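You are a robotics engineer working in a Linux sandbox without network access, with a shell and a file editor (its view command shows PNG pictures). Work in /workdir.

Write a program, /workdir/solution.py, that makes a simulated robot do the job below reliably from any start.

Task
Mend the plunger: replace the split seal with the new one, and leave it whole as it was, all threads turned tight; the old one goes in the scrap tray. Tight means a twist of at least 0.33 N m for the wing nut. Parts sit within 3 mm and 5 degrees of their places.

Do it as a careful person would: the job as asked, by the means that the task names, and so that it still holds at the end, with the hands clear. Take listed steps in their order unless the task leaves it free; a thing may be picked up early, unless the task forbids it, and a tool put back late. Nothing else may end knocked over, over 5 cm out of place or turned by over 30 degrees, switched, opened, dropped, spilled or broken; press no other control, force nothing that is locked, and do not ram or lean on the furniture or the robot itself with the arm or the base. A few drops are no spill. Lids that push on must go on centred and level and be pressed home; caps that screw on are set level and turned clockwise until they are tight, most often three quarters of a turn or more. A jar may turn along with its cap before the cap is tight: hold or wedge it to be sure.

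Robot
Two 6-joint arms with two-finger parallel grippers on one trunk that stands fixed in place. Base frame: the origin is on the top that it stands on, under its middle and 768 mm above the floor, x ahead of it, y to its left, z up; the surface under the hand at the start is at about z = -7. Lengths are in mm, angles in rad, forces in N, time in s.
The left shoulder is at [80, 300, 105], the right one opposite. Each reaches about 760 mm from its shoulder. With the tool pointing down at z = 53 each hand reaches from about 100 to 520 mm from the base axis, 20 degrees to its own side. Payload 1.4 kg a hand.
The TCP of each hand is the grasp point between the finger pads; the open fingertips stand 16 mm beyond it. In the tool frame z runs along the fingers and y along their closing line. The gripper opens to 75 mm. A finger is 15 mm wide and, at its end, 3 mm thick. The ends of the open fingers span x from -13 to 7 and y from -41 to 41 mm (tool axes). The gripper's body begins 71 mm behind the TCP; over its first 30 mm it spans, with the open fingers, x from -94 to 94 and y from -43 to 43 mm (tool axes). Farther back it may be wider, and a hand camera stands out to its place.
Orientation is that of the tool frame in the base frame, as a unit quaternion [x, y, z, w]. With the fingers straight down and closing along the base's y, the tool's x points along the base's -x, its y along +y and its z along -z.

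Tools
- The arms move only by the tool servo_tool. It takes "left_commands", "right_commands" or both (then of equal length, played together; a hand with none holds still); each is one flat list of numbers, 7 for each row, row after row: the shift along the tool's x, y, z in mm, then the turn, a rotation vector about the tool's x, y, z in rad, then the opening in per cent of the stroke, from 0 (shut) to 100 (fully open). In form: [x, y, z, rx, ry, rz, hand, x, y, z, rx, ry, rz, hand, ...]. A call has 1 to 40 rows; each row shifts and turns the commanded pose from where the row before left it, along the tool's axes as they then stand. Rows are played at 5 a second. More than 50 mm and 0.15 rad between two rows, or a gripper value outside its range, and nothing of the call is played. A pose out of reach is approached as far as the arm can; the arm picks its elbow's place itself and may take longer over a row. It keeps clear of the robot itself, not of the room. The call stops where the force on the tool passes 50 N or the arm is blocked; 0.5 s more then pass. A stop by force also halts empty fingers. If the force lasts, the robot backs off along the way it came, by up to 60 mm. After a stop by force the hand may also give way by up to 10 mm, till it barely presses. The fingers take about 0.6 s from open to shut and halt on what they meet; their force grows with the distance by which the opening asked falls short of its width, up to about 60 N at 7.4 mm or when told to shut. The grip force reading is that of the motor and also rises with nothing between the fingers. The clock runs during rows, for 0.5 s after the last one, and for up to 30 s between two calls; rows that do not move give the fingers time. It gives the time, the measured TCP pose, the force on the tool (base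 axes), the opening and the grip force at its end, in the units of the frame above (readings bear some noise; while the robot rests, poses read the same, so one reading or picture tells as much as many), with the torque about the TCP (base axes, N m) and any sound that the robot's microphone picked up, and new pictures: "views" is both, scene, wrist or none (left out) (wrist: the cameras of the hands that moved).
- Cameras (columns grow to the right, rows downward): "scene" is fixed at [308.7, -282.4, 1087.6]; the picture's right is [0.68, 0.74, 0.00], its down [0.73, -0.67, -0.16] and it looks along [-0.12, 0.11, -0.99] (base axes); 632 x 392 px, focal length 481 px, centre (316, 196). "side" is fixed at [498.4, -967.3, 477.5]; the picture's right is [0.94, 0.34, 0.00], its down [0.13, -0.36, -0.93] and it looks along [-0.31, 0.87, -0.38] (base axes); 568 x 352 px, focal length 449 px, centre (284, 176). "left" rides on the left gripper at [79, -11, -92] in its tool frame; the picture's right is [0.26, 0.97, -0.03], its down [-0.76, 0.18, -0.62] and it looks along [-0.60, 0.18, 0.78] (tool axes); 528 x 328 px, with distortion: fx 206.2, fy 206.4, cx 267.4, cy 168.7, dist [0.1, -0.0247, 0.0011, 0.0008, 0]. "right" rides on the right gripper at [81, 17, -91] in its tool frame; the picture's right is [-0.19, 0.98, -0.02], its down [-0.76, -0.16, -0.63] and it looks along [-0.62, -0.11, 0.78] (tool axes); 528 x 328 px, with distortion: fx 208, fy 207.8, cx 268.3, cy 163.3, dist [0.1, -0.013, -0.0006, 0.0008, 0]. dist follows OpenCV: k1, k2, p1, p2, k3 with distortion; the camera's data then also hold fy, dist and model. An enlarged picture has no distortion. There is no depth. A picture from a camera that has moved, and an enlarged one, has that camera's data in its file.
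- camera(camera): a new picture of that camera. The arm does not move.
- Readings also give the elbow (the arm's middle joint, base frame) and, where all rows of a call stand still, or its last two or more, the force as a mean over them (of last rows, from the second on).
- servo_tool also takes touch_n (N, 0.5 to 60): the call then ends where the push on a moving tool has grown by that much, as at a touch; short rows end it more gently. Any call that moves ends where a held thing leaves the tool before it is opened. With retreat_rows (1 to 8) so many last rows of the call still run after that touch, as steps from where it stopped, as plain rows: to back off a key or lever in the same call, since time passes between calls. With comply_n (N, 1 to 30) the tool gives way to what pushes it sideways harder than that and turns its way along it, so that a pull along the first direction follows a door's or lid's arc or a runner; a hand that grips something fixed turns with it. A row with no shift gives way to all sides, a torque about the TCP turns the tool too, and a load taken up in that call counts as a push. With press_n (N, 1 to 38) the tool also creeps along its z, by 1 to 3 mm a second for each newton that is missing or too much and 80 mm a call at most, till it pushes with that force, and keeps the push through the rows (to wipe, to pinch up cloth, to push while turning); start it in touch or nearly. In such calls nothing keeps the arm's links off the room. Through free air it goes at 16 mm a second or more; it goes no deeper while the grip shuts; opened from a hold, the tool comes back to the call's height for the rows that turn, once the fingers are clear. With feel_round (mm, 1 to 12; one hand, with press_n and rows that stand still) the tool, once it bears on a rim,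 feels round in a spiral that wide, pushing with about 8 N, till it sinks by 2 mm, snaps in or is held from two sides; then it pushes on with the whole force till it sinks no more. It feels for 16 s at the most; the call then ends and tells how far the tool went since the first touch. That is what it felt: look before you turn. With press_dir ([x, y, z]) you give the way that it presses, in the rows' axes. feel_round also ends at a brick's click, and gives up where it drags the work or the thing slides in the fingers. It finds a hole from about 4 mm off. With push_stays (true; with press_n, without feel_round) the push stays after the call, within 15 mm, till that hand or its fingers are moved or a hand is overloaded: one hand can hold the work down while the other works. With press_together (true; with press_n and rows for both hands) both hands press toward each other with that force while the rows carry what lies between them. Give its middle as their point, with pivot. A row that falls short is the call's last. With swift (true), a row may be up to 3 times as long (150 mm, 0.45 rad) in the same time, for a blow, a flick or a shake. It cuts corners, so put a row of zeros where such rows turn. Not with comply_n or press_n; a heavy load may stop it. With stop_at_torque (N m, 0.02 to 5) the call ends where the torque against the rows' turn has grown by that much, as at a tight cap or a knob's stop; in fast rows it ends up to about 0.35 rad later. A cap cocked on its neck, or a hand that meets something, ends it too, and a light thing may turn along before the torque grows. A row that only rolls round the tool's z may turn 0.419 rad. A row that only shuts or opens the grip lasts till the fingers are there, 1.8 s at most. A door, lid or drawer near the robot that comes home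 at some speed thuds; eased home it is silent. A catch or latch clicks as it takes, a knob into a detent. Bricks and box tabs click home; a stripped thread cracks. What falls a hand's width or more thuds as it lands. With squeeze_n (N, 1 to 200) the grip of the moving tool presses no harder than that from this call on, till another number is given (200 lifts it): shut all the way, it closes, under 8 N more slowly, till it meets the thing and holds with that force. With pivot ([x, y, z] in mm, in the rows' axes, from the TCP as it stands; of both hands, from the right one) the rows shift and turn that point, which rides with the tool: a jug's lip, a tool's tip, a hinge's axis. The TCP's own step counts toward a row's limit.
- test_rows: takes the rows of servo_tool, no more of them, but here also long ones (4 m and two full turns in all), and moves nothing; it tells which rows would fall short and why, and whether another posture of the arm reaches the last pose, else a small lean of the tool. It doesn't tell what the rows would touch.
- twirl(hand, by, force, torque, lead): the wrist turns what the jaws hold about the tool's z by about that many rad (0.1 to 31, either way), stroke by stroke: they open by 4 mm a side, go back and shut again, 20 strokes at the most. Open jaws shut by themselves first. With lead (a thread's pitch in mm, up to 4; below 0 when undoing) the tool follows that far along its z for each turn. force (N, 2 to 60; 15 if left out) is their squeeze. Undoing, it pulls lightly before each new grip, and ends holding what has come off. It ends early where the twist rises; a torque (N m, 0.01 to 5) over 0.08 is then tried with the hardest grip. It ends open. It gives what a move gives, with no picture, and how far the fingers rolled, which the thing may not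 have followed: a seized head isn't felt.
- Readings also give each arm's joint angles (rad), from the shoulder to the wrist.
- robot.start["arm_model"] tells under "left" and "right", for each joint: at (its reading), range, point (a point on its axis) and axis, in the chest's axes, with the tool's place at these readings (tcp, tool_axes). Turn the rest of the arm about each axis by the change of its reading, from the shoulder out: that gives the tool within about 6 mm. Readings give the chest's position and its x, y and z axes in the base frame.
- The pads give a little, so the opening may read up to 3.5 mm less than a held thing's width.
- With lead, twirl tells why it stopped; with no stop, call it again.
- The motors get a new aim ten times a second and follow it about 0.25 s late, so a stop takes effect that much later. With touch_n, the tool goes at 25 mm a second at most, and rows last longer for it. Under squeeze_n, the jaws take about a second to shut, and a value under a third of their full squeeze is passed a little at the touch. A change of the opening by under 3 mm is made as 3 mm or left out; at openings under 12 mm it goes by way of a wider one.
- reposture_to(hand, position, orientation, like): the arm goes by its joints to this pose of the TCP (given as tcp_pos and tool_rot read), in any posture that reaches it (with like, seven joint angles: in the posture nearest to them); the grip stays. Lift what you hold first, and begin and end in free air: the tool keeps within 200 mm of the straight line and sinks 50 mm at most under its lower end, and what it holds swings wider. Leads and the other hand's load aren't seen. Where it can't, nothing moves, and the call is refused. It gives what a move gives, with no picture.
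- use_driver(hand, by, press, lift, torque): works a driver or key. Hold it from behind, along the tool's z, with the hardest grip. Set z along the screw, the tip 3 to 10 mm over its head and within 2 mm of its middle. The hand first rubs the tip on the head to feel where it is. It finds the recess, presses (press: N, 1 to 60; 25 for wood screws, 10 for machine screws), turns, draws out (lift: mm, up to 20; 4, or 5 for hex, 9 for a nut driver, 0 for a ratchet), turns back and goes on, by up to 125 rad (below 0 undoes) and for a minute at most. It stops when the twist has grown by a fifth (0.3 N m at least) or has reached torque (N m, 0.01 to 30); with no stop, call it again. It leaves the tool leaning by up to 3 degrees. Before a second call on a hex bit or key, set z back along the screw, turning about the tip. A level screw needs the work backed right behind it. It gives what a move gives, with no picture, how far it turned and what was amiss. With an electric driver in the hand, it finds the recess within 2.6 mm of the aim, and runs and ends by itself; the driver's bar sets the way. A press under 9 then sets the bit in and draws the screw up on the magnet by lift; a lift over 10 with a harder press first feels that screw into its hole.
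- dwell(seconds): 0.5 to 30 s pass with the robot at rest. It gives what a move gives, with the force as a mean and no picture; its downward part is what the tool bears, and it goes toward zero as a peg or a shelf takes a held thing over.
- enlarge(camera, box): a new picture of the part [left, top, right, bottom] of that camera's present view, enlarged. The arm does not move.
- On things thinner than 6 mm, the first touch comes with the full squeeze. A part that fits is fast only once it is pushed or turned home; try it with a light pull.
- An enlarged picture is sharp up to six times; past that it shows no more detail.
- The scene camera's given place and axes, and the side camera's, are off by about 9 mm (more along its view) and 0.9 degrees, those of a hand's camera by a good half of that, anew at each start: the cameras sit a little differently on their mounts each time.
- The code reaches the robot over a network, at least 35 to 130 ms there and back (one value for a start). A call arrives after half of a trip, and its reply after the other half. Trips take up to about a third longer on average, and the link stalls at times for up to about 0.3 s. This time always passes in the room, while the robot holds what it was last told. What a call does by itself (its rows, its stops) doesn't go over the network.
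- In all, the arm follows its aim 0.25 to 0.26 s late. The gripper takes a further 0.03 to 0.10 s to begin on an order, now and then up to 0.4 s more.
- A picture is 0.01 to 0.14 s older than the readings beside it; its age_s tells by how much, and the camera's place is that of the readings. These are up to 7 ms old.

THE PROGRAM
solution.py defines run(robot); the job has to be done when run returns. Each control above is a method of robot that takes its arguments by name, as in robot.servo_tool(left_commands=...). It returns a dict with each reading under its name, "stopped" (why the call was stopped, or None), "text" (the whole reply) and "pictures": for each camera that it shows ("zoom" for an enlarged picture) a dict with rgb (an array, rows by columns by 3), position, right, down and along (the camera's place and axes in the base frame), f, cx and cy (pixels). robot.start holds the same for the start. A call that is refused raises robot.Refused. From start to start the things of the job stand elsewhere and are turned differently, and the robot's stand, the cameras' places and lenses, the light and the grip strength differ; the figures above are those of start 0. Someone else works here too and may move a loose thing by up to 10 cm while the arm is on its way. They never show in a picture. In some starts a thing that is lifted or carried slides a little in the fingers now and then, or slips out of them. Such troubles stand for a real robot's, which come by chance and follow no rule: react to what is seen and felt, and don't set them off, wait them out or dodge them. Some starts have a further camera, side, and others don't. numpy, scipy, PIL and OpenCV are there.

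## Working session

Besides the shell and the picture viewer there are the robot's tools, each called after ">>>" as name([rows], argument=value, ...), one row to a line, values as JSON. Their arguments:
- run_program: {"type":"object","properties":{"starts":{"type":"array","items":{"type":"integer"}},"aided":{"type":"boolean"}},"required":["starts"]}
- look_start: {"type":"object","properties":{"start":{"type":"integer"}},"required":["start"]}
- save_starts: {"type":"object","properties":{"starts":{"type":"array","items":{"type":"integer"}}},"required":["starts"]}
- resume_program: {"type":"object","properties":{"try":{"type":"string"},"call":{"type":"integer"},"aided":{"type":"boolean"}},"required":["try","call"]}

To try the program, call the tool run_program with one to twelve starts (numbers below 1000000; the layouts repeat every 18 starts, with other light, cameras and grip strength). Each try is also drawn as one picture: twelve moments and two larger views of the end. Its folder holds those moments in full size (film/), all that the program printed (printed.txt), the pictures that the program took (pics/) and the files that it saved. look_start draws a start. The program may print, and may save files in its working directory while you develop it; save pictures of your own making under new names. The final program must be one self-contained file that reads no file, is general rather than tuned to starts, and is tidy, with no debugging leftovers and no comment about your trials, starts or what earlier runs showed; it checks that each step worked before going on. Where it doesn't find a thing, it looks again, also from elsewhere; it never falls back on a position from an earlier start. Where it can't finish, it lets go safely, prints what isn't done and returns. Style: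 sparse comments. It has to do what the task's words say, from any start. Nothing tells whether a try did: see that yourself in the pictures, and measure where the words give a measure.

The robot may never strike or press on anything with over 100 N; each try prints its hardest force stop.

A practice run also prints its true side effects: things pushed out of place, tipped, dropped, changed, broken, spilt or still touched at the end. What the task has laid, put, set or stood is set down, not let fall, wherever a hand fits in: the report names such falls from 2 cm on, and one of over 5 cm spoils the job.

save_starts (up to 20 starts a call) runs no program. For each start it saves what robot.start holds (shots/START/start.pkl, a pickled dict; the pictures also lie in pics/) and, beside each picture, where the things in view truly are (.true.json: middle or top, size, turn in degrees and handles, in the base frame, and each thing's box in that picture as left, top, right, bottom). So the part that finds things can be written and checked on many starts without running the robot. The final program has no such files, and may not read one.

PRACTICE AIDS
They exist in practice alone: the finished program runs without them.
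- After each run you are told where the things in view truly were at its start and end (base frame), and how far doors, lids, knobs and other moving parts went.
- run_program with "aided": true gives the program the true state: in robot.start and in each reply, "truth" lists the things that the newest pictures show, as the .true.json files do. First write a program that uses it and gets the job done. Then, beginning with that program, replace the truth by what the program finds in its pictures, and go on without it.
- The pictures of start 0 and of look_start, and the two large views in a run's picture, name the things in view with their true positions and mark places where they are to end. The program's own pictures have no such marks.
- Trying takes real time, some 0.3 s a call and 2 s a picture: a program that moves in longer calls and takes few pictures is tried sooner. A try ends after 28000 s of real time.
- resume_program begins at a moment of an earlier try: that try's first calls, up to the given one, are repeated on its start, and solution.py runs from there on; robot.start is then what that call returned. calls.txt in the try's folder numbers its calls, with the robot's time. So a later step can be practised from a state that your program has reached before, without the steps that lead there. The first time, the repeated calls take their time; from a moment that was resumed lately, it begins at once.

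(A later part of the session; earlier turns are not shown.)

>>> run_program(starts=[0,3,4,7,8,11,12,13,15,17,6,9], aided=true)

```text
start 0: the program ran to its end; ended at 706 s after 395 calls; force stops 0; side effects: none; picture: runs/018_start0/film.png
truly, at the start (base frame, mm): new seal middle [366.0, -375.0, 2.0], turned -122.0 degrees; brass follower middle [306.0, -184.0, 83.0], turned -48.0 degrees; wing nut middle [306.0, -184.0, 109.0], turned 113.0 degrees; split seal middle [306.0, -184.0, 75.0], turned -48.0 degrees; pump scrap top [123.0, -121.0, -3.0], turned -102.0 degrees; soap box middle [339.0, 490.0, 20.0], turned -7.0 degrees; leaflet middle [497.0, -87.0, 115.0], turned -48.0 degrees; mosquito coil box middle [266.0, 573.0, 58.0], turned -1.0 degrees; scrap tray middle [123.0, -121.0, 5.0], turned -102.0 degrees
truly, at the end (base frame, mm): new seal middle [305.0, -184.0, 75.0], turned -84.0 degrees; brass follower middle [305.0, -183.0, 83.0], turned -48.0 degrees; wing nut middle [306.0, -184.0, 107.0], turned 18.0 degrees; split seal middle [121.0, -120.0, 6.0], turned -64.0 degrees; pump scrap top [122.0, -116.0, -3.0], turned -102.0 degrees; soap box middle [339.0, 490.0, 20.0], turned -7.0 degrees; scrap tray middle [122.0, -116.0, 5.0], turned -102.0 degrees; mosquito coil box middle [266.0, 573.0, 58.0], turned -1.0 degrees; leaflet middle [497.0, -87.0, 115.0], turned -48.0 degrees

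start 3: the program ran to its end; ended at 763 s after 434 calls; force stops 0; side effects: none; picture: runs/018_start3/film.png
truly, at the start (base frame, mm): new seal middle [255.0, -337.0, 4.0], turned -86.0 degrees; brass follower middle [333.0, -260.0, 96.0], turned -43.0 degrees; wing nut middle [333.0, -260.0, 123.0], turned -43.0 degrees; split seal middle [333.0, -260.0, 86.0], turned -43.0 degrees; pump scrap top [179.0, -171.0, -1.0], turned -23.0 degrees; soap box middle [405.0, 308.0, 26.0], turned -91.0 degrees; leaflet middle [536.0, -181.0, 130.0], turned -35.0 degrees; mosquito coil box middle [201.0, 444.0, 68.0], turned -56.0 degrees; scrap tray middle [179.0, -171.0, 8.0], turned -23.0 degrees
truly, at the end (base frame, mm): new seal middle [333.0, -261.0, 86.0], turned -7.0 degrees; brass follower middle [333.0, -261.0, 96.0], turned -44.0 degrees; wing nut middle [333.0, -260.0, 123.0], turned 93.0 degrees; split seal middle [181.0, -167.0, 8.0], turned 41.0 degrees; pump scrap top [179.0, -171.0, -1.0], turned -23.0 degrees; soap box middle [405.0, 308.0, 26.0], turned -91.0 degrees; mosquito coil box middle [201.0, 444.0, 68.0], turned -56.0 degrees; scrap tray middle [179.0, -171.0, 8.0], turned -23.0 degrees; leaflet middle [536.0, -181.0, 130.0], turned -35.0 degrees

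start 4: the program ran to its end; ended at 496 s after 291 calls; force stops 0; side effects: none; picture: runs/018_start4/film.png
truly, at the start (base frame, mm): new seal middle [307.0, -172.0, 2.0], turned -49.0 degrees; brass follower middle [207.0, -196.0, 77.0], turned -88.0 degrees; wing nut middle [207.0, -196.0, 99.0], turned -88.0 degrees; split seal middle [207.0, -196.0, 69.0], turned -88.0 degrees; pump scrap top [242.0, -22.0, -3.0], turned -61.0 degrees; leaflet middle [479.0, -216.0, 119.0], turned -90.0 degrees; mosquito coil box middle [565.0, 345.0, 46.0], turned -131.0 degrees; soap box middle [597.0, 208.0, 19.0], turned -129.0 degrees; scrap tray middle [242.0, -22.0, 5.0], turned -61.0 degrees; pump barrel middle [569.0, -591.0, 113.0], turned -98.0 degrees
truly, at the end (base frame, mm): new seal middle [207.0, -197.0, 69.0], turned -86.0 degrees; brass follower middle [207.0, -196.0, 77.0], turned -88.0 degrees; wing nut middle [190.0, -361.0, 3.0], turned 86.0 degrees; split seal middle [243.0, -23.0, 5.0], turned -67.0 degrees; pump scrap top [242.0, -22.0, -3.0], turned -61.0 degrees; mosquito coil box middle [565.0, 345.0, 46.0], turned -131.0 degrees; soap box middle [597.0, 208.0, 19.0], turned -129.0 degrees; leaflet middle [479.0, -216.0, 119.0], turned -90.0 degrees; pump barrel middle [569.0, -591.0, 113.0], turned -98.0 degrees; scrap tray middle [242.0, -22.0, 5.0], turned -61.0 degrees
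Not done: screw the wing nut tight. Reason: the wing nut is not where it was.

start 7: the program ran to its end; ended at 205 s after 123 calls; force stops 0; side effects: the hand isn't clear of pump follower; picture: runs/018_start7/film.png
truly, at the start (base frame, mm): new seal middle [200.0, -369.0, 0.0], turned 62.0 degrees; brass follower middle [201.0, -237.0, 68.0], turned -95.0 degrees; wing nut middle [201.0, -237.0, 90.0], turned 130.0 degrees; split seal middle [201.0, -237.0, 61.0], turned -95.0 degrees; pump scrap top [143.0, -47.0, -4.0], turned -74.0 degrees; leaflet middle [515.0, -340.0, 108.0], turned -110.0 degrees; mosquito coil box middle [706.0, 285.0, 48.0], turned -96.0 degrees; soap box middle [636.0, 110.0, 18.0], turned -67.0 degrees; scrap tray middle [143.0, -47.0, 4.0], turned -74.0 degrees
truly, at the end (base frame, mm): new seal middle [200.0, -369.0, 0.0], turned 62.0 degrees; brass follower middle [202.0, -235.0, 83.0], turned -94.0 degrees; wing nut middle [337.0, -200.0, 1.0], turned 19.0 degrees; split seal middle [202.0, -236.0, 76.0], turned -95.0 degrees; pump scrap top [143.0, -47.0, -4.0], turned -74.0 degrees; scrap tray middle [143.0, -47.0, 4.0], turned -74.0 degrees; mosquito coil box middle [706.0, 285.0, 48.0], turned -96.0 degrees; soap box middle [636.0, 110.0, 18.0], turned -67.0 degrees; leaflet middle [515.0, -340.0, 108.0], turned -110.0 degrees
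Not done: take the follower off. Reason: the follower is not in the fingers as it should be.

start 8: the program ran to its end; ended at 341 s after 220 calls; force stops 0; side effects: the hand isn't clear of pump follower; picture: runs/018_start8/film.png
truly, at the start (base frame, mm): new seal middle [353.0, 37.0, -1.0], turned 58.0 degrees; brass follower middle [194.0, 238.0, 71.0], turned -87.0 degrees; wing nut middle [194.0, 238.0, 93.0], turned -89.0 degrees; split seal middle [194.0, 238.0, 63.0], turned -87.0 degrees; pump scrap top [92.0, 470.0, -5.0], turned -127.0 degrees; leaflet middle [412.0, 318.0, 107.0], turned -98.0 degrees; pump barrel middle [485.0, -124.0, 110.0], turned -124.0 degrees; scrap tray middle [92.0, 470.0, 2.0], turned -127.0 degrees
truly, at the end (base frame, mm): new seal middle [194.0, 239.0, 64.0], turned -89.0 degrees; brass follower middle [240.0, 558.0, 4.0], turned 54.0 degrees; wing nut middle [138.0, 83.0, 1.0], turned -72.0 degrees; split seal middle [90.0, 472.0, 3.0], turned 128.0 degrees; pump scrap top [92.0, 470.0, -5.0], turned -127.0 degrees; scrap tray middle [92.0, 470.0, 2.0], turned -127.0 degrees; pump barrel middle [485.0, -124.0, 110.0], turned -124.0 degrees; leaflet middle [435.0, 306.0, 107.0], turned -91.0 degrees; mosquito coil box middle [557.0, 742.0, 7.0], turned -37.0 degrees
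Not done: put the follower back. Reason: the follower is not in the fingers as it should be.

start 11: the program ran to its end; ended at 312 s after 194 calls; force stops 0; side effects: the hand isn't clear of pump cup old; picture: runs/018_start11/film.png
truly, at the start (base frame, mm): brass follower middle [363.0, 106.0, 73.0], turned -180.0 degrees; wing nut middle [363.0, 106.0, 94.0], turned 88.0 degrees; split seal middle [363.0, 106.0, 66.0], turned -180.0 degrees; pump scrap top [597.0, 210.0, 2.0], turned 162.0 degrees; leaflet middle [391.0, -91.0, 122.0], turned 136.0 degrees; scrap tray middle [597.0, 210.0, 10.0], turned 162.0 degrees
truly, at the end (base frame, mm): brass follower middle [198.0, 156.0, 9.0], turned -150.0 degrees; wing nut middle [340.0, 256.0, 7.0], turned -8.0 degrees; split seal middle [600.0, 211.0, 9.0], turned -66.0 degrees; pump scrap top [595.0, 210.0, 2.0], turned 162.0 degrees; scrap tray middle [595.0, 210.0, 10.0], turned 162.0 degrees; leaflet middle [391.0, -91.0, 122.0], turned 136.0 degrees
Not done: fit the new seal. Reason: the new seal is nowhere to be seen.

start 12: the program ran to its end; ended at 724 s after 399 calls; force stops 0; side effects: none; picture: runs/018_start12/film.png
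truly, at the start (base frame, mm): new seal middle [153.0, -182.0, 7.0], turned -8.0 degrees; brass follower middle [103.0, -88.0, 79.0], turned 96.0 degrees; wing nut middle [103.0, -88.0, 101.0], turned 96.0 degrees; split seal middle [103.0, -88.0, 72.0], turned 96.0 degrees; pump scrap top [186.0, -391.0, 2.0], turned 118.0 degrees; scrap tray middle [186.0, -391.0, 10.0], turned 118.0 degrees
truly, at the end (base frame, mm): new seal middle [103.0, -89.0, 72.0], turned 93.0 degrees; brass follower middle [103.0, -89.0, 80.0], turned 96.0 degrees; wing nut middle [103.0, -88.0, 101.0], turned -94.0 degrees; split seal middle [181.0, -394.0, 10.0], turned -123.0 degrees; pump scrap top [186.0, -391.0, 2.0], turned 118.0 degrees; scrap tray middle [186.0, -391.0, 10.0], turned 118.0 degrees

start 13: the program ran to its end; ended at 280 s after 164 calls; force stops 0; side effects: none; picture: runs/018_start13/film.png
truly, at the start (base frame, mm): new seal middle [212.0, 9.0, 7.0], turned -5.0 degrees; brass follower middle [235.0, 165.0, 78.0], turned -131.0 degrees; wing nut middle [235.0, 165.0, 101.0], turned 7.0 degrees; split seal middle [235.0, 165.0, 71.0], turned -131.0 degrees; pump scrap top [329.0, 282.0, 3.0], turned -106.0 degrees; scrap tray middle [329.0, 282.0, 11.0], turned -106.0 degrees; leaflet middle [419.0, 50.0, 120.0], turned -129.0 degrees; pump barrel middle [206.0, -398.0, 125.0], turned 134.0 degrees; soap box middle [778.0, 162.0, 42.0], turned -19.0 degrees
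truly, at the end (base frame, mm): new seal middle [212.0, 9.0, 7.0], turned -5.0 degrees; brass follower middle [98.0, 94.0, 15.0], turned -174.0 degrees; wing nut middle [267.0, 471.0, 9.0], turned 40.0 degrees; split seal middle [98.0, 94.0, 7.0], turned -174.0 degrees; pump scrap top [329.0, 282.0, 3.0], turned -106.0 degrees; scrap tray middle [329.0, 282.0, 11.0], turned -106.0 degrees; leaflet middle [419.0, 50.0, 120.0], turned -129.0 degrees; pump barrel middle [206.0, -398.0, 125.0], turned 134.0 degrees
Not done: put the split seal in the scrap tray. Reason: the split seal is not on the plunger.

start 15: the program ran to its end; ended at 739 s after 414 calls; force stops 0; side effects: none; picture: runs/018_start15/film.png
truly, at the start (base frame, mm): new seal middle [282.0, 64.0, 0.0], turned -24.0 degrees; brass follower middle [347.0, 213.0, 81.0], turned -135.0 degrees; wing nut middle [347.0, 213.0, 106.0], turned -57.0 degrees; split seal middle [347.0, 213.0, 72.0], turned -135.0 degrees; pump scrap top [456.0, 494.0, -5.0], turned -158.0 degrees; pump barrel middle [244.0, -425.0, 120.0], turned 144.0 degrees; scrap tray middle [456.0, 494.0, 5.0], turned -158.0 degrees; leaflet middle [625.0, 84.0, 125.0], turned -125.0 degrees
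truly, at the end (base frame, mm): new seal middle [347.0, 214.0, 72.0], turned 7.0 degrees; brass follower middle [347.0, 213.0, 81.0], turned -136.0 degrees; wing nut middle [347.0, 213.0, 105.0], turned -119.0 degrees; split seal middle [456.0, 497.0, 4.0], turned -31.0 degrees; pump scrap top [456.0, 494.0, -5.0], turned -158.0 degrees; pump barrel middle [244.0, -425.0, 120.0], turned 144.0 degrees; leaflet middle [625.0, 84.0, 125.0], turned -125.0 degrees

start 17: the program ran to its end; ended at 261 s after 158 calls; force stops 0; side effects: none; picture: runs/018_start17/film.png
truly, at the start (base frame, mm): new seal middle [521.0, -282.0, 7.0], turned -89.0 degrees; brass follower middle [407.0, -257.0, 85.0], turned -39.0 degrees; wing nut middle [407.0, -257.0, 110.0], turned -99.0 degrees; split seal middle [407.0, -257.0, 77.0], turned -39.0 degrees; pump scrap top [151.0, -115.0, 3.0], turned -42.0 degrees; soap box middle [365.0, 350.0, 26.0], turned -34.0 degrees; leaflet middle [640.0, -71.0, 130.0], turned -37.0 degrees; scrap tray middle [151.0, -115.0, 11.0], turned -42.0 degrees
truly, at the end (base frame, mm): new seal middle [521.0, -282.0, 7.0], turned -89.0 degrees; brass follower middle [409.0, -482.0, 15.0], turned -74.0 degrees; wing nut middle [325.0, -374.0, 9.0], turned -19.0 degrees; split seal middle [409.0, -482.0, 7.0], turned -74.0 degrees; pump scrap top [151.0, -115.0, 3.0], turned -42.0 degrees; soap box middle [365.0, 350.0, 26.0], turned -34.0 degrees; leaflet middle [640.0, -71.0, 130.0], turned -37.0 degrees; scrap tray middle [151.0, -115.0, 11.0], turned -42.0 degrees
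Not done: put the split seal in the scrap tray. Reason: the split seal is not on the plunger.

start 6: the program ran to its end; ended at 237 s after 146 calls; force stops 0; side effects: the hand isn't clear of pump cup old; picture: runs/018_start6/film.png
truly, at the start (base frame, mm): new seal middle [341.0, -170.0, 2.0], turned 161.0 degrees; brass follower middle [239.0, -45.0, 76.0], turned -90.0 degrees; wing nut middle [239.0, -45.0, 100.0], turned -68.0 degrees; split seal middle [239.0, -45.0, 69.0], turned -90.0 degrees; pump scrap top [320.0, 218.0, -2.0], turned -112.0 degrees; scrap tray middle [320.0, 218.0, 6.0], turned -112.0 degrees; leaflet middle [584.0, -58.0, 117.0], turned -111.0 degrees; pump barrel middle [625.0, -525.0, 121.0], turned -97.0 degrees; soap box middle [729.0, 265.0, 11.0], turned -148.0 degrees; mosquito coil box middle [719.0, 430.0, 58.0], turned 0.0 degrees
truly, at the end (base frame, mm): new seal middle [341.0, -170.0, 2.0], turned 161.0 degrees; brass follower middle [117.0, -106.0, 7.0], turned -71.0 degrees; wing nut middle [230.0, -205.0, 4.0], turned -149.0 degrees; split seal middle [240.0, -46.0, 90.0], turned -91.0 degrees; pump scrap top [320.0, 218.0, -2.0], turned -112.0 degrees; scrap tray middle [320.0, 218.0, 6.0], turned -112.0 degrees; leaflet middle [584.0, -58.0, 117.0], turned -111.0 degrees; soap box middle [729.0, 265.0, 11.0], turned -148.0 degrees; mosquito coil box middle [719.0, 430.0, 58.0], turned 0.0 degrees
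Not done: put the split seal in the scrap tray. Reason: the split seal is not on the plunger.

start 9: the program ran to its end; ended at 269 s after 143 calls; force stops 0; side effects: none; picture: runs/018_start9/film.png
truly, at the start (base frame, mm): new seal middle [113.0, -106.0, 8.0], turned 170.0 degrees; brass follower middle [256.0, -82.0, 82.0], turned -89.0 degrees; wing nut middle [256.0, -82.0, 104.0], turned 1.0 degrees; split seal middle [256.0, -82.0, 74.0], turned -89.0 degrees; pump scrap top [312.0, 199.0, 3.0], turned -89.0 degrees; scrap tray middle [312.0, 199.0, 12.0], turned -89.0 degrees; leaflet middle [519.0, 37.0, 138.0], turned -95.0 degrees; soap box middle [692.0, 252.0, 28.0], turned -138.0 degrees; mosquito coil box middle [719.0, 347.0, 65.0], turned -47.0 degrees; pump barrel middle [653.0, -501.0, 122.0], turned -138.0 degrees
truly, at the end (base frame, mm): new seal middle [113.0, -106.0, 8.0], turned 170.0 degrees; brass follower middle [256.0, -82.0, 82.0], turned -89.0 degrees; wing nut middle [227.0, -230.0, 9.0], turned -121.0 degrees; split seal middle [256.0, -82.0, 74.0], turned -89.0 degrees; pump scrap top [312.0, 199.0, 3.0], turned -89.0 degrees; scrap tray middle [312.0, 199.0, 12.0], turned -89.0 degrees; leaflet middle [519.0, 37.0, 138.0], turned -95.0 degrees; soap box middle [692.0, 252.0, 28.0], turned -138.0 degrees; mosquito coil box middle [719.0, 347.0, 65.0], turned -47.0 degrees
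Not done: take the wing nut off. Reason: the arm was stopped on its way (stopped in row 24 (right hand): the held thing left the tool; the commanded pose is now the measured one).
```

```bash
cd /workdir && wc -l src/*.py && ls runs | tail -30 && ls tools
```

```text
   38 src/a0_debug.py
  118 src/a_math.py
  285 src/b_edges.py
   59 src/c_shapes.py
  193 src/d_arm.py
   90 src/e_bench.py
  228 src/f_scene.py
   99 src/g_moves.py
  191 src/h_eyes.py
  438 src/i_job.py
 1739 total
008_start14
009_start14
009_start16
010_start14
010_start16
011_start14
012_start10
012_start14
012_start16
013_start10
013_start14
013_start16
014_start10
014_start14
014_start16
015_start10
016_start10
017_start10
018_start0
018_start11
018_start12
018_start13
018_start15
018_start17
018_start3
018_start4
018_start6
018_start7
018_start8
018_start9
dims.py
dims2.py
fing.py
kinfit.py
lg.sh
lib.py
logs.py
mk.sh
montage.py
sub.py
t1.py
t2.py
t3.py
t4.py
t5.py
t6.py
t7.py
t8.py
truths.py
```

```bash
cd /workdir && cat src/i_job.py
```

```text
# ---------------------------------------------------------------- the job

ROLLS = np.arange(-105, 106, 15) * DEG
HALF_STROKE = 90 * DEG
SQUEEZE = 40.0
TIGHT = 0.6


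class Job:
    def __init__(self, robot):
        self.robot, self.bench = robot, Bench(robot)
        self.planner, self.scene = Planner(self.bench), Scene(robot, self.bench)
        self.arm = self.camera = None

    # ------------------------------------------------------------ finding things

    def survey(self):
        """Find the plunger, the tray and the new seal from above, moving the arms out of the view as needed."""
        bench, scene = self.bench, self.scene
        for attempt in range(7):
            if bench.tray is None:
                scene.find_tray()
            if bench.W is None:
                scene.find_plunger()
            if bench.W is not None and bench.new.place == LOST:
                scene.find_new_seal()
            if attempt and bench.tray is not None and bench.new.place != LOST:
                break
            middle = scene.middle if bench.W is None else bench.W[:3, 3]
            unseen = scene.whole.ground(bench.level)[::4, ::4][(scene.whole.hidden if attempt < 4 else scene.latest)[::4, ::4]]
            unseen = unseen[np.linalg.norm(unseen - middle, axis=1) < 260 + 40 * attempt]
            arms = sorted(bench.arms, key=lambda arm: arm.radius(middle))[::-1 if attempt % 3 == 2 else 1]
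            if len(unseen) and any(self.planner.stand_aside(arm, unseen, scene.eye, 20) for arm in arms[:attempt + 1]):
                scene.refresh()
        if bench.W is None or bench.tray is None:
            raise Trouble("the plunger or the scrap tray is nowhere to be seen")

    def calibrate(self):
        bench, planner = self.bench, self.planner
        self.arm = arm = bench.arm = min(bench.arms, key=lambda arm: arm.radius(bench.W[:3, 3]))
        self.camera, arm.opening = HandCamera(self.robot, bench), STROKE
        self.make_room(bench.W[:3, 3])
        inward = unit((arm.foot - bench.W[:3, 3]) * [1, 1, 0])
        for wish in (0, 75, -75, 0, 40, -40, 90, -90):
            before, known = bench.W, len(self.camera.looks)
            back = 0 if known else np.clip(arm.radius(bench.W[:3, 3]) - 170, 0, 40)
            tips = bench.W[:3, 3] + back * inward + (121 * bench.size[2] + 7 if known else HIGH) * Z
            options = [(arm.upright(tips, roll), 15 * abs(roll / DEG - wish)) for roll in ROLLS]
            planner.travel(arm, planner.choose(arm, options, skip=["plunger"]), ["plunger"] if known else [])
            if self.camera.study():
                self.scene.align(bench.W @ inv(before))
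            if len(self.camera.looks) == 4:
                return
        raise Trouble("the hand camera cannot make the plunger out")

    def make_room(self, place):
        for arm in self.bench.arms:
            if arm is not self.arm:
                self.planner.stand_aside(arm, place[None], pose(place + 1000 * Z), 150)

    def seek(self, part):
        raise Trouble(f"the {part.name} is nowhere to be seen")

    # ------------------------------------------------------------ taking things

    def grasp(self, part, T, roll):
        """The tool's pose for a part that stands at T."""
        return self.arm.upright(T[:3, 3] + part.grip * self.bench.size * Z, roll)

    def wing_roll(self, near):
        """The roll nearest to this one that puts the pads beside the nut's wings."""
        T = self.bench.pose(self.bench.nut)
        return near + wrap(heading(T) - self.arm.chain.bearing(T[:3, 3]) - near, np.pi)

    def close_on(self, part, squeeze=SQUEEZE):
        arm, width = self.arm, part.width * self.bench.size[0]
        arm.jaws(0, squeeze_n=squeeze)
        if not width - 6 < arm.width < width + 2.5:
            self.let_go(part)
            self.rise(25)
            raise Trouble(f"the fingers missed the {part.name}")

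    def let_go(self, part):
        self.arm.jaws(min(max(part.width, 44) * self.bench.size[0] + 14, STROKE))

    def rise(self, by, step=6.0):
        return self.arm.move(nudge(self.arm.goal, by * Z), step)

    def over_post(self, wish=0.0):
        """Bring the empty hand to just above the plunger."""
        arm, bench = self.arm, self.bench
        tips = bench.W[:3, 3] + ((130 if bench.nut.place == POST else STUD_TOP) * bench.size[2] + 6) * Z
        near = norm((apply(arm.T, TIP * Z) - tips)[:2]) < 12
        if near:
            self.rise(max(tips[2] - apply(arm.goal, TIP * Z)[2], 0))
        arm.opening = STROKE
        options = [(arm.upright(tips, roll), 3 * abs(roll - wish) / DEG) for roll in ROLLS]
        self.planner.travel(arm, self.planner.choose(arm, options, (-45, 0, 15), ["plunger"]), ["plunger"] * near)

    def take(self, part):
        """Get a part into the hand, from wherever it is."""
        if part.place == LOST:
            self.seek(part)
        if part.place == POST:
            self.unscrew() if part is self.bench.nut else self.pull_off(part)
        elif part.place == LYING:
            self.pick_up(part)

    def pull_off(self, part):
        self.over_post()
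        W, there = self.camera.inspect(part)
        if not there:
            part.put(LOST, self.bench.pose(part))
            raise Trouble(f"the {part.name} is not on the plunger")
        self.grip_on_post(part, W)
        self.lift_off(part, W)

    def grip_on_post(self, part, W):
        arm = self.arm
        arm.jaws(min(part.width * self.bench.size[0] + (16 if part.shape is SEAL else 9), STROKE))
        arm.settle(self.grasp(part, W @ part.T, arm.roll(arm.goal)))
        self.close_on(part)

    def lift_off(self, part, W):
        arm, bench = self.arm, self.bench
        part.put(HELD, inv(arm.T) @ W @ part.T)
        clear = bench.level + STUD_TOP * bench.size[2] + 4
        for _ in range(3):
            self.rise(min(clear + 8 - bench.pose(part)[2, 3], 55 + self.lag()), 3)
            self.confirm(part)
            if bench.pose(part)[2, 3] > clear:
                return
        raise Trouble(f"the {part.name} does not come off")

    def confirm(self, part):
        if self.arm.width < 3 or not self.camera.check_grip(part):
            raise Trouble(f"the {part.name} is not in the fingers as it should be")

    def pick_up(self, part):
        arm, bench, planner = self.arm, self.bench, self.planner
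        above = (part.height - part.grip) * bench.size[2] + 14
        self.make_room(part.T[:3, 3])
        arm.opening = min(part.width * bench.size[0] + 18, STROKE)
        for look in range(4):
            rolls = ROLLS
            if part is bench.nut:
                rolls = self.wing_roll(0) + np.array([0, -180, 180]) * DEG
            options = [(self.grasp(part, part.T, roll), (abs(roll) + 3 * bool(look) * abs(roll - arm.roll(arm.T))) / DEG)
                       for roll in rolls]
            T = planner.choose(arm, options, (0, above), [part.name])
            way = gap(arm.T, arm.eased(nudge(T, above * Z)))
            if look and norm(way[:2]) < 15 and norm(way[3:]) < 20 * DEG:
                break
            planner.travel(arm, nudge(T, above * Z))
            if not self.camera.sight(part):
                part.place = LOST
                raise Trouble(f"the {part.name} is not where it was")
        arm.move(nudge(T, (above - 8) * Z))
        arm.settle(T)
        self.close_on(part)
        part.put(HELD, inv(arm.T) @ part.T)
        self.rise(25)
        self.confirm(part)

    # ------------------------------------------------------------ putting things down

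    def holding_poses(self, part, foot):
        """Tool poses that hold a part upright with its foot at that place, with a cost for the roll."""
        upright = self.arm.upright(foot)
        square = levelled(upright @ part.T)[:3, :3]
        return [(pose(foot, rot(Z * roll) @ square) @ inv(part.T), abs(roll) / DEG) for roll in ROLLS]

    def lag(self):
        return (self.arm.T - self.arm.goal)[2, 3]

    def lower(self, T):
        """Go down to about T, till what is held bears on something."""
        arm = self.arm
        stop = arm.move(nudge(T, 7 * Z), 6)
        if not stop:
            arm.settle(nudge(T, 7 * Z), 2)
        for depth in (3, 7, 11, 15, 20, 26):
            before = arm.T[2, 3]
            stop = stop or arm.move(nudge(T, -depth * Z), 2.5)
            if stop:
                raise Trouble(f"the hand was stopped ({stop})")
            if before - arm.T[2, 3] < 1 and self.lag() > 4:
                self.rise(self.lag() - 1.5)
                return
        self.rise(50)
        raise Trouble("nothing is there to set it on")

    def park(self, part):
        """Set the held part down on a bare piece of the bench."""
        arm, bench, planner = self.arm, self.bench, self.planner
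        places = np.array([arm.foot + [r * np.cos(a), r * np.sin(a), bench.level]
                           for r in range(190, 421, 20) for a in np.arange(-100, 101, 4) * DEG])
        room = np.min([self.scene.room(places)] + [solid.distance(places + 8 * Z) for solid in bench.solids()], axis=0)
        costs = (0.3 * np.maximum(95 - room, 0) ** 2 + 0.5 * np.linalg.norm(places - bench.W[:3, 3], axis=1)
                 + np.abs(np.linalg.norm(places - arm.foot, axis=1) - 270))
        options = [(T, cost + costs[k]) for k in np.argsort(costs)[:36:3] if room[k] > 35
                   for T, cost in self.holding_poses(part, places[k])[1::3]]
        T = planner.choose(arm, options, (0, 30))
        say('park room', room[np.argsort(costs)[:36:3]])  # DEBUG
        planner.travel(arm, nudge(T, 25 * Z))
        self.release(part, T)

    def release(self, part, T):
        arm, bench = self.arm, self.bench
        T = arm.eased(T)
        self.lower(nudge(T, ((T @ part.T)[2, 3] - bench.hull(part, T @ part.T)[:, 2].min()) * Z))
        part.put(LYING, levelled(bench.pose(part)))
        arm.jaws(min(arm.width + 12, STROKE))
        self.rise((part.height - part.grip) * bench.size[2] + 22)
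        if not self.camera.sight(part):
            part.place = LOST
            raise Trouble(f"the {part.name} did not stay where it was put")

    def scrap(self, part):
        arm, bench, planner = self.arm, self.bench, self.planner
        self.make_room(bench.tray[:3, 3])
        for look in range(2):
            long_side = bench.tray[:3, np.argmax(bench.tray_size)]
            options = [(T, cost + 150 * (1 - abs(T[:3, 1] @ long_side)) + 5 * look * norm(gap(arm.T, arm.eased(T))[3:]) / DEG)
                       for T, cost in self.holding_poses(part, bench.tray[:3, 3] + 3 * Z)]
            T = planner.choose(arm, options, (0, 55), ["tray"])
            planner.travel(arm, nudge(T, (48 if look else 70) * Z), ["tray"] * look)
            if not look and not self.camera.sight_tray():
                raise Trouble("the scrap tray is not where it was")
        self.release(part, T)

    # ------------------------------------------------------------ the post and its thread

    def centre_over_stud(self, part, wish):
        """Hold a part level just above the stud. Returns the plunger's pose as seen from there."""
        arm, bench = self.arm, self.bench
        top = STUD_TOP * bench.size * Z
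        options = [(T, 3 * abs(wrap(arm.roll(T) - wish)) / DEG) for T, _ in self.holding_poses(part, apply(bench.W, top))]
        T = self.planner.choose(arm, options, ((part.seat - STUD_TOP) * bench.size[2], 8), ["plunger"])
        self.planner.travel(arm, nudge(T, 10 * Z))
        for _ in range(4):
            W, there = self.camera.inspect(part)
            if not there:
                raise Trouble(f"the {part.name} is not in the fingers as it should be")
            now = bench.pose(part)
            wanted = pose(apply(W, top) + 3 * Z, levelled(now)[:3, :3])
            miss = gap(now, wanted)
            arm.settle(wanted @ inv(part.T), 0.5)
            if norm(miss[:2]) < 2.5 and norm(miss[3:]) < 4 * DEG:
                return W
        raise Trouble(f"the {part.name} cannot be centred")

    def push_home(self, part, W):
        """Push the held part down the post till it stops on its seat."""
        arm, bench = self.arm, self.bench
        seat = (W @ bench.seat(part))[2, 3]
        stop = self.rise(seat - bench.pose(part)[2, 3] - 3, 3)
        while not stop and self.lag() < 42:
            before = arm.T[2, 3]
            stop = self.rise(-6, 3)
            above = bench.pose(part)[2, 3] - seat
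            if above < -2 or (above < 1 and before - arm.T[2, 3] < 0.8):
                break
        say('pushed', bench.pose(part)[2, 3] - seat, self.lag(), arm.force)  # DEBUG
        part.put(POST, nudge(bench.seat(part), max(bench.pose(part)[2, 3] - seat, 0) * Z))
        self.rise(self.lag() - 2)
        self.let_go(part)

    def fit_on(self, part):
        arm, bench = self.arm, self.bench
        if part.place != POST:
            self.take(part)
            self.push_home(part, self.centre_over_stud(part, 0))
        for _ in range(3):
            self.over_post(arm.roll(arm.goal))
            W, there = self.camera.inspect(part)
            if not there:
                part.put(LOST, bench.pose(part))
                break
            if gap(bench.seat(part), part.T)[2] < 1.3:
                return
            self.grip_on_post(part, W)
            part.put(HELD, inv(arm.T) @ W @ part.T)
            self.push_home(part, W)
        raise Trouble(f"the {part.name} is not on its seat")

    def twist(self, roll, lift=0.0, rate=0.13, **options):
        """Roll the hand about the stud. With the nut in its grip it follows the thread, pulling by lift."""
        arm, bench, nut = self.arm, self.bench, self.bench.nut
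        first, before = arm.roll(arm.goal), arm.roll(arm.T)
        lead = PITCH * bench.size[2] / (2 * np.pi) * (arm.opening == 0)
        axis = bench.W @ pose(nut.T[2, 3] * Z)
        rolls = np.linspace(first, roll, int(abs(roll - first) / rate) + 2)[1:]
        stop = arm.follow([arm.eased(self.grasp(nut, nudge(axis, (lift + lead * (r - before)) * Z), r)) for r in rolls],
                          **options)
        if lead:
            turned = arm.roll(arm.T) - before
            nut.T = nudge(nut.T, [0, 0, lead * turned, 0, 0, turned])
        return stop

    def grip_nut(self, start, squeeze):
        """With the open hand about the nut, go back to near a stroke's start and take the nut by its hub."""
        arm, bench, nut = self.arm, self.bench, self.bench.nut
        near = start - np.sign(start) * 78 * DEG
        self.twist(self.wing_roll(near))
        W, there = self.camera.inspect(nut)
        if not there:
            nut.put(LOST, bench.pose(nut))
            raise Trouble("the wing nut is not on the stud")
        if abs(self.wing_roll(near) - arm.roll(arm.goal)) > 20 * DEG:
            self.twist(self.wing_roll(near))
            W = bench.W
        arm.settle(self.grasp(nut, W @ pose(nut.T[2, 3] * Z), self.wing_roll(near)), 1)
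        self.close_on(nut, squeeze)

    def reach_nut(self):
        nut = self.bench.nut
        self.over_post()
        if not self.camera.inspect(nut)[1]:
            nut.put(LOST, self.bench.pose(nut))
            raise Trouble("the wing nut is not on the stud")

    def comes_off(self, pull):
        """Pull lightly on the gripped nut. True, with the nut raised, if no thread holds it."""
        arm, nut = self.arm, self.bench.nut
        before, goal = arm.T[2, 3], nudge(arm.goal, self.lag() * Z)
        arm.move(nudge(goal, pull * Z), 5)
        say('pull', pull, arm.T[2, 3] - before)  # DEBUG
        if arm.T[2, 3] - before > 2 + pull / 12:
            nut.T = nudge(nut.T, (arm.T[2, 3] - before) * Z)
            return True
        arm.move(goal)
        return False

    def unscrew(self):
        bench, nut = self.bench, self.bench.nut
        self.reach_nut()
        first = nut.T[2, 3]
        for stroke in range(28):
            self.grip_nut(-HALF_STROKE, 60 if stroke < 2 else SQUEEZE)
            idle = max((stroke - 2) * PITCH * bench.size[2] / 2 - (nut.T[2, 3] - first), 0)
            self.twist(HALF_STROKE, 1.5)
            if self.comes_off(min(8 + 6 * idle, 25)):
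                self.lift_off(nut, bench.W)
                return
            self.let_go(nut)
        raise Trouble("the wing nut does not come off")

    def start_thread(self):
        arm, bench, nut = self.arm, self.bench, self.bench.nut
        W = self.centre_over_stud(nut, 105 * DEG)
        self.rise(-11, 2)
        depth = apply(W, STUD_TOP * bench.size * Z)[2] - bench.pose(nut)[2, 3]
        say('nut entered', depth, self.lag())  # DEBUG
        if depth < 0.8:
            self.rise(20)
            raise Trouble("the wing nut does not go onto the stud")
        goal, foot = nudge(arm.goal, (self.lag() - 4) * Z), bench.pose(nut)[:3, 3]
        turns = np.linspace(0, -HALF_STROKE - arm.roll(goal), 30)[1:]
        arm.follow([arm.eased(about(foot, a * Z) @ goal) for a in turns], stop_at_torque=0.3)
        nut.put(POST, inv(W) @ bench.pose(nut))
        if self.comes_off(8):  # DEBUG
            say('NOT CAUGHT'); self.rise(-12, 2); self.rise(self.lag() - 1); nut.T[2, 3] = STUD_TOP * bench.size[2] - depth  # DEBUG
        self.rise(self.lag() - 1)
        self.let_go(nut)

    def screw_on(self):
        arm, bench, nut = self.arm, self.bench, self.bench.nut
        if nut.place == POST:
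            self.reach_nut()
        else:
            self.take(nut)
            self.start_thread()
        running = [0.0]
        for _ in range(28):
            self.grip_nut(HALF_STROKE, 60)
            left = gap(bench.seat(nut), nut.T)[2]
            if self.twist(-HALF_STROKE, -1.5, 0.13 if left > 1.6 else 0.04, stop_at_torque=0.3):
                if self.tighten(np.median(running)):
                    break
            else:
                running.append(arm.torque[2])
            self.let_go(nut)
        else:
            raise Trouble("the wing nut does not get tight")
        self.let_go(nut)
        self.reach_nut()
        if gap(bench.seat(nut), nut.T)[2] > 2:
            raise Trouble("the wing nut is tight short of its seat")

    def tighten(self, running):
        """Turn on in small steps. True once the nut bears the tightening torque beyond the running one."""
        arm = self.arm
        while arm.roll(arm.goal) > -HALF_STROKE - 12 * DEG:
            self.twist(arm.roll(arm.goal) - (1.2 if arm.torque[2] - running > 0.25 else 2.5) * DEG, -1)
            if arm.torque[2] - running > TIGHT:
                self.twist(arm.roll(arm.T) - 0.5 * DEG)
                return True
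        self.twist(arm.roll(arm.T) - 0.5 * DEG)
        return False

    # ------------------------------------------------------------ the steps

    def set_aside(self, part):
        self.take(part)
        self.park(part)

    def discard(self, part):
        self.take(part)
        self.scrap(part)

    def withdraw(self):
        bench = self.bench
        self.planner.stand_aside(self.arm, bench.W[None, :3, 3], nudge(bench.W, 1000 * Z), 90)


def run(robot):
    robot = Spy(robot)  # DEBUG
    job = Job(robot)
    bench = job.bench
    steps = [("find the things", job.survey),
             ("measure the plunger", job.calibrate),
             ("take the wing nut off", lambda: job.set_aside(bench.nut)),
             ("take the follower off", lambda: job.set_aside(bench.follower)),
             ("put the split seal in the scrap tray", lambda: job.discard(bench.old)),
             ("fit the new seal", lambda: job.fit_on(bench.new)),
             ("put the follower back", lambda: job.fit_on(bench.follower)),
             ("screw the wing nut tight", job.screw_on),
             ("withdraw the hand", job.withdraw)]
    for k, (name, step) in enumerate(steps):
        say('STEP', name)  # DEBUG
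        try:
            step()
        except Trouble as trouble:
            print(f"Not done: {name}. Reason: {trouble}.")
            return
```

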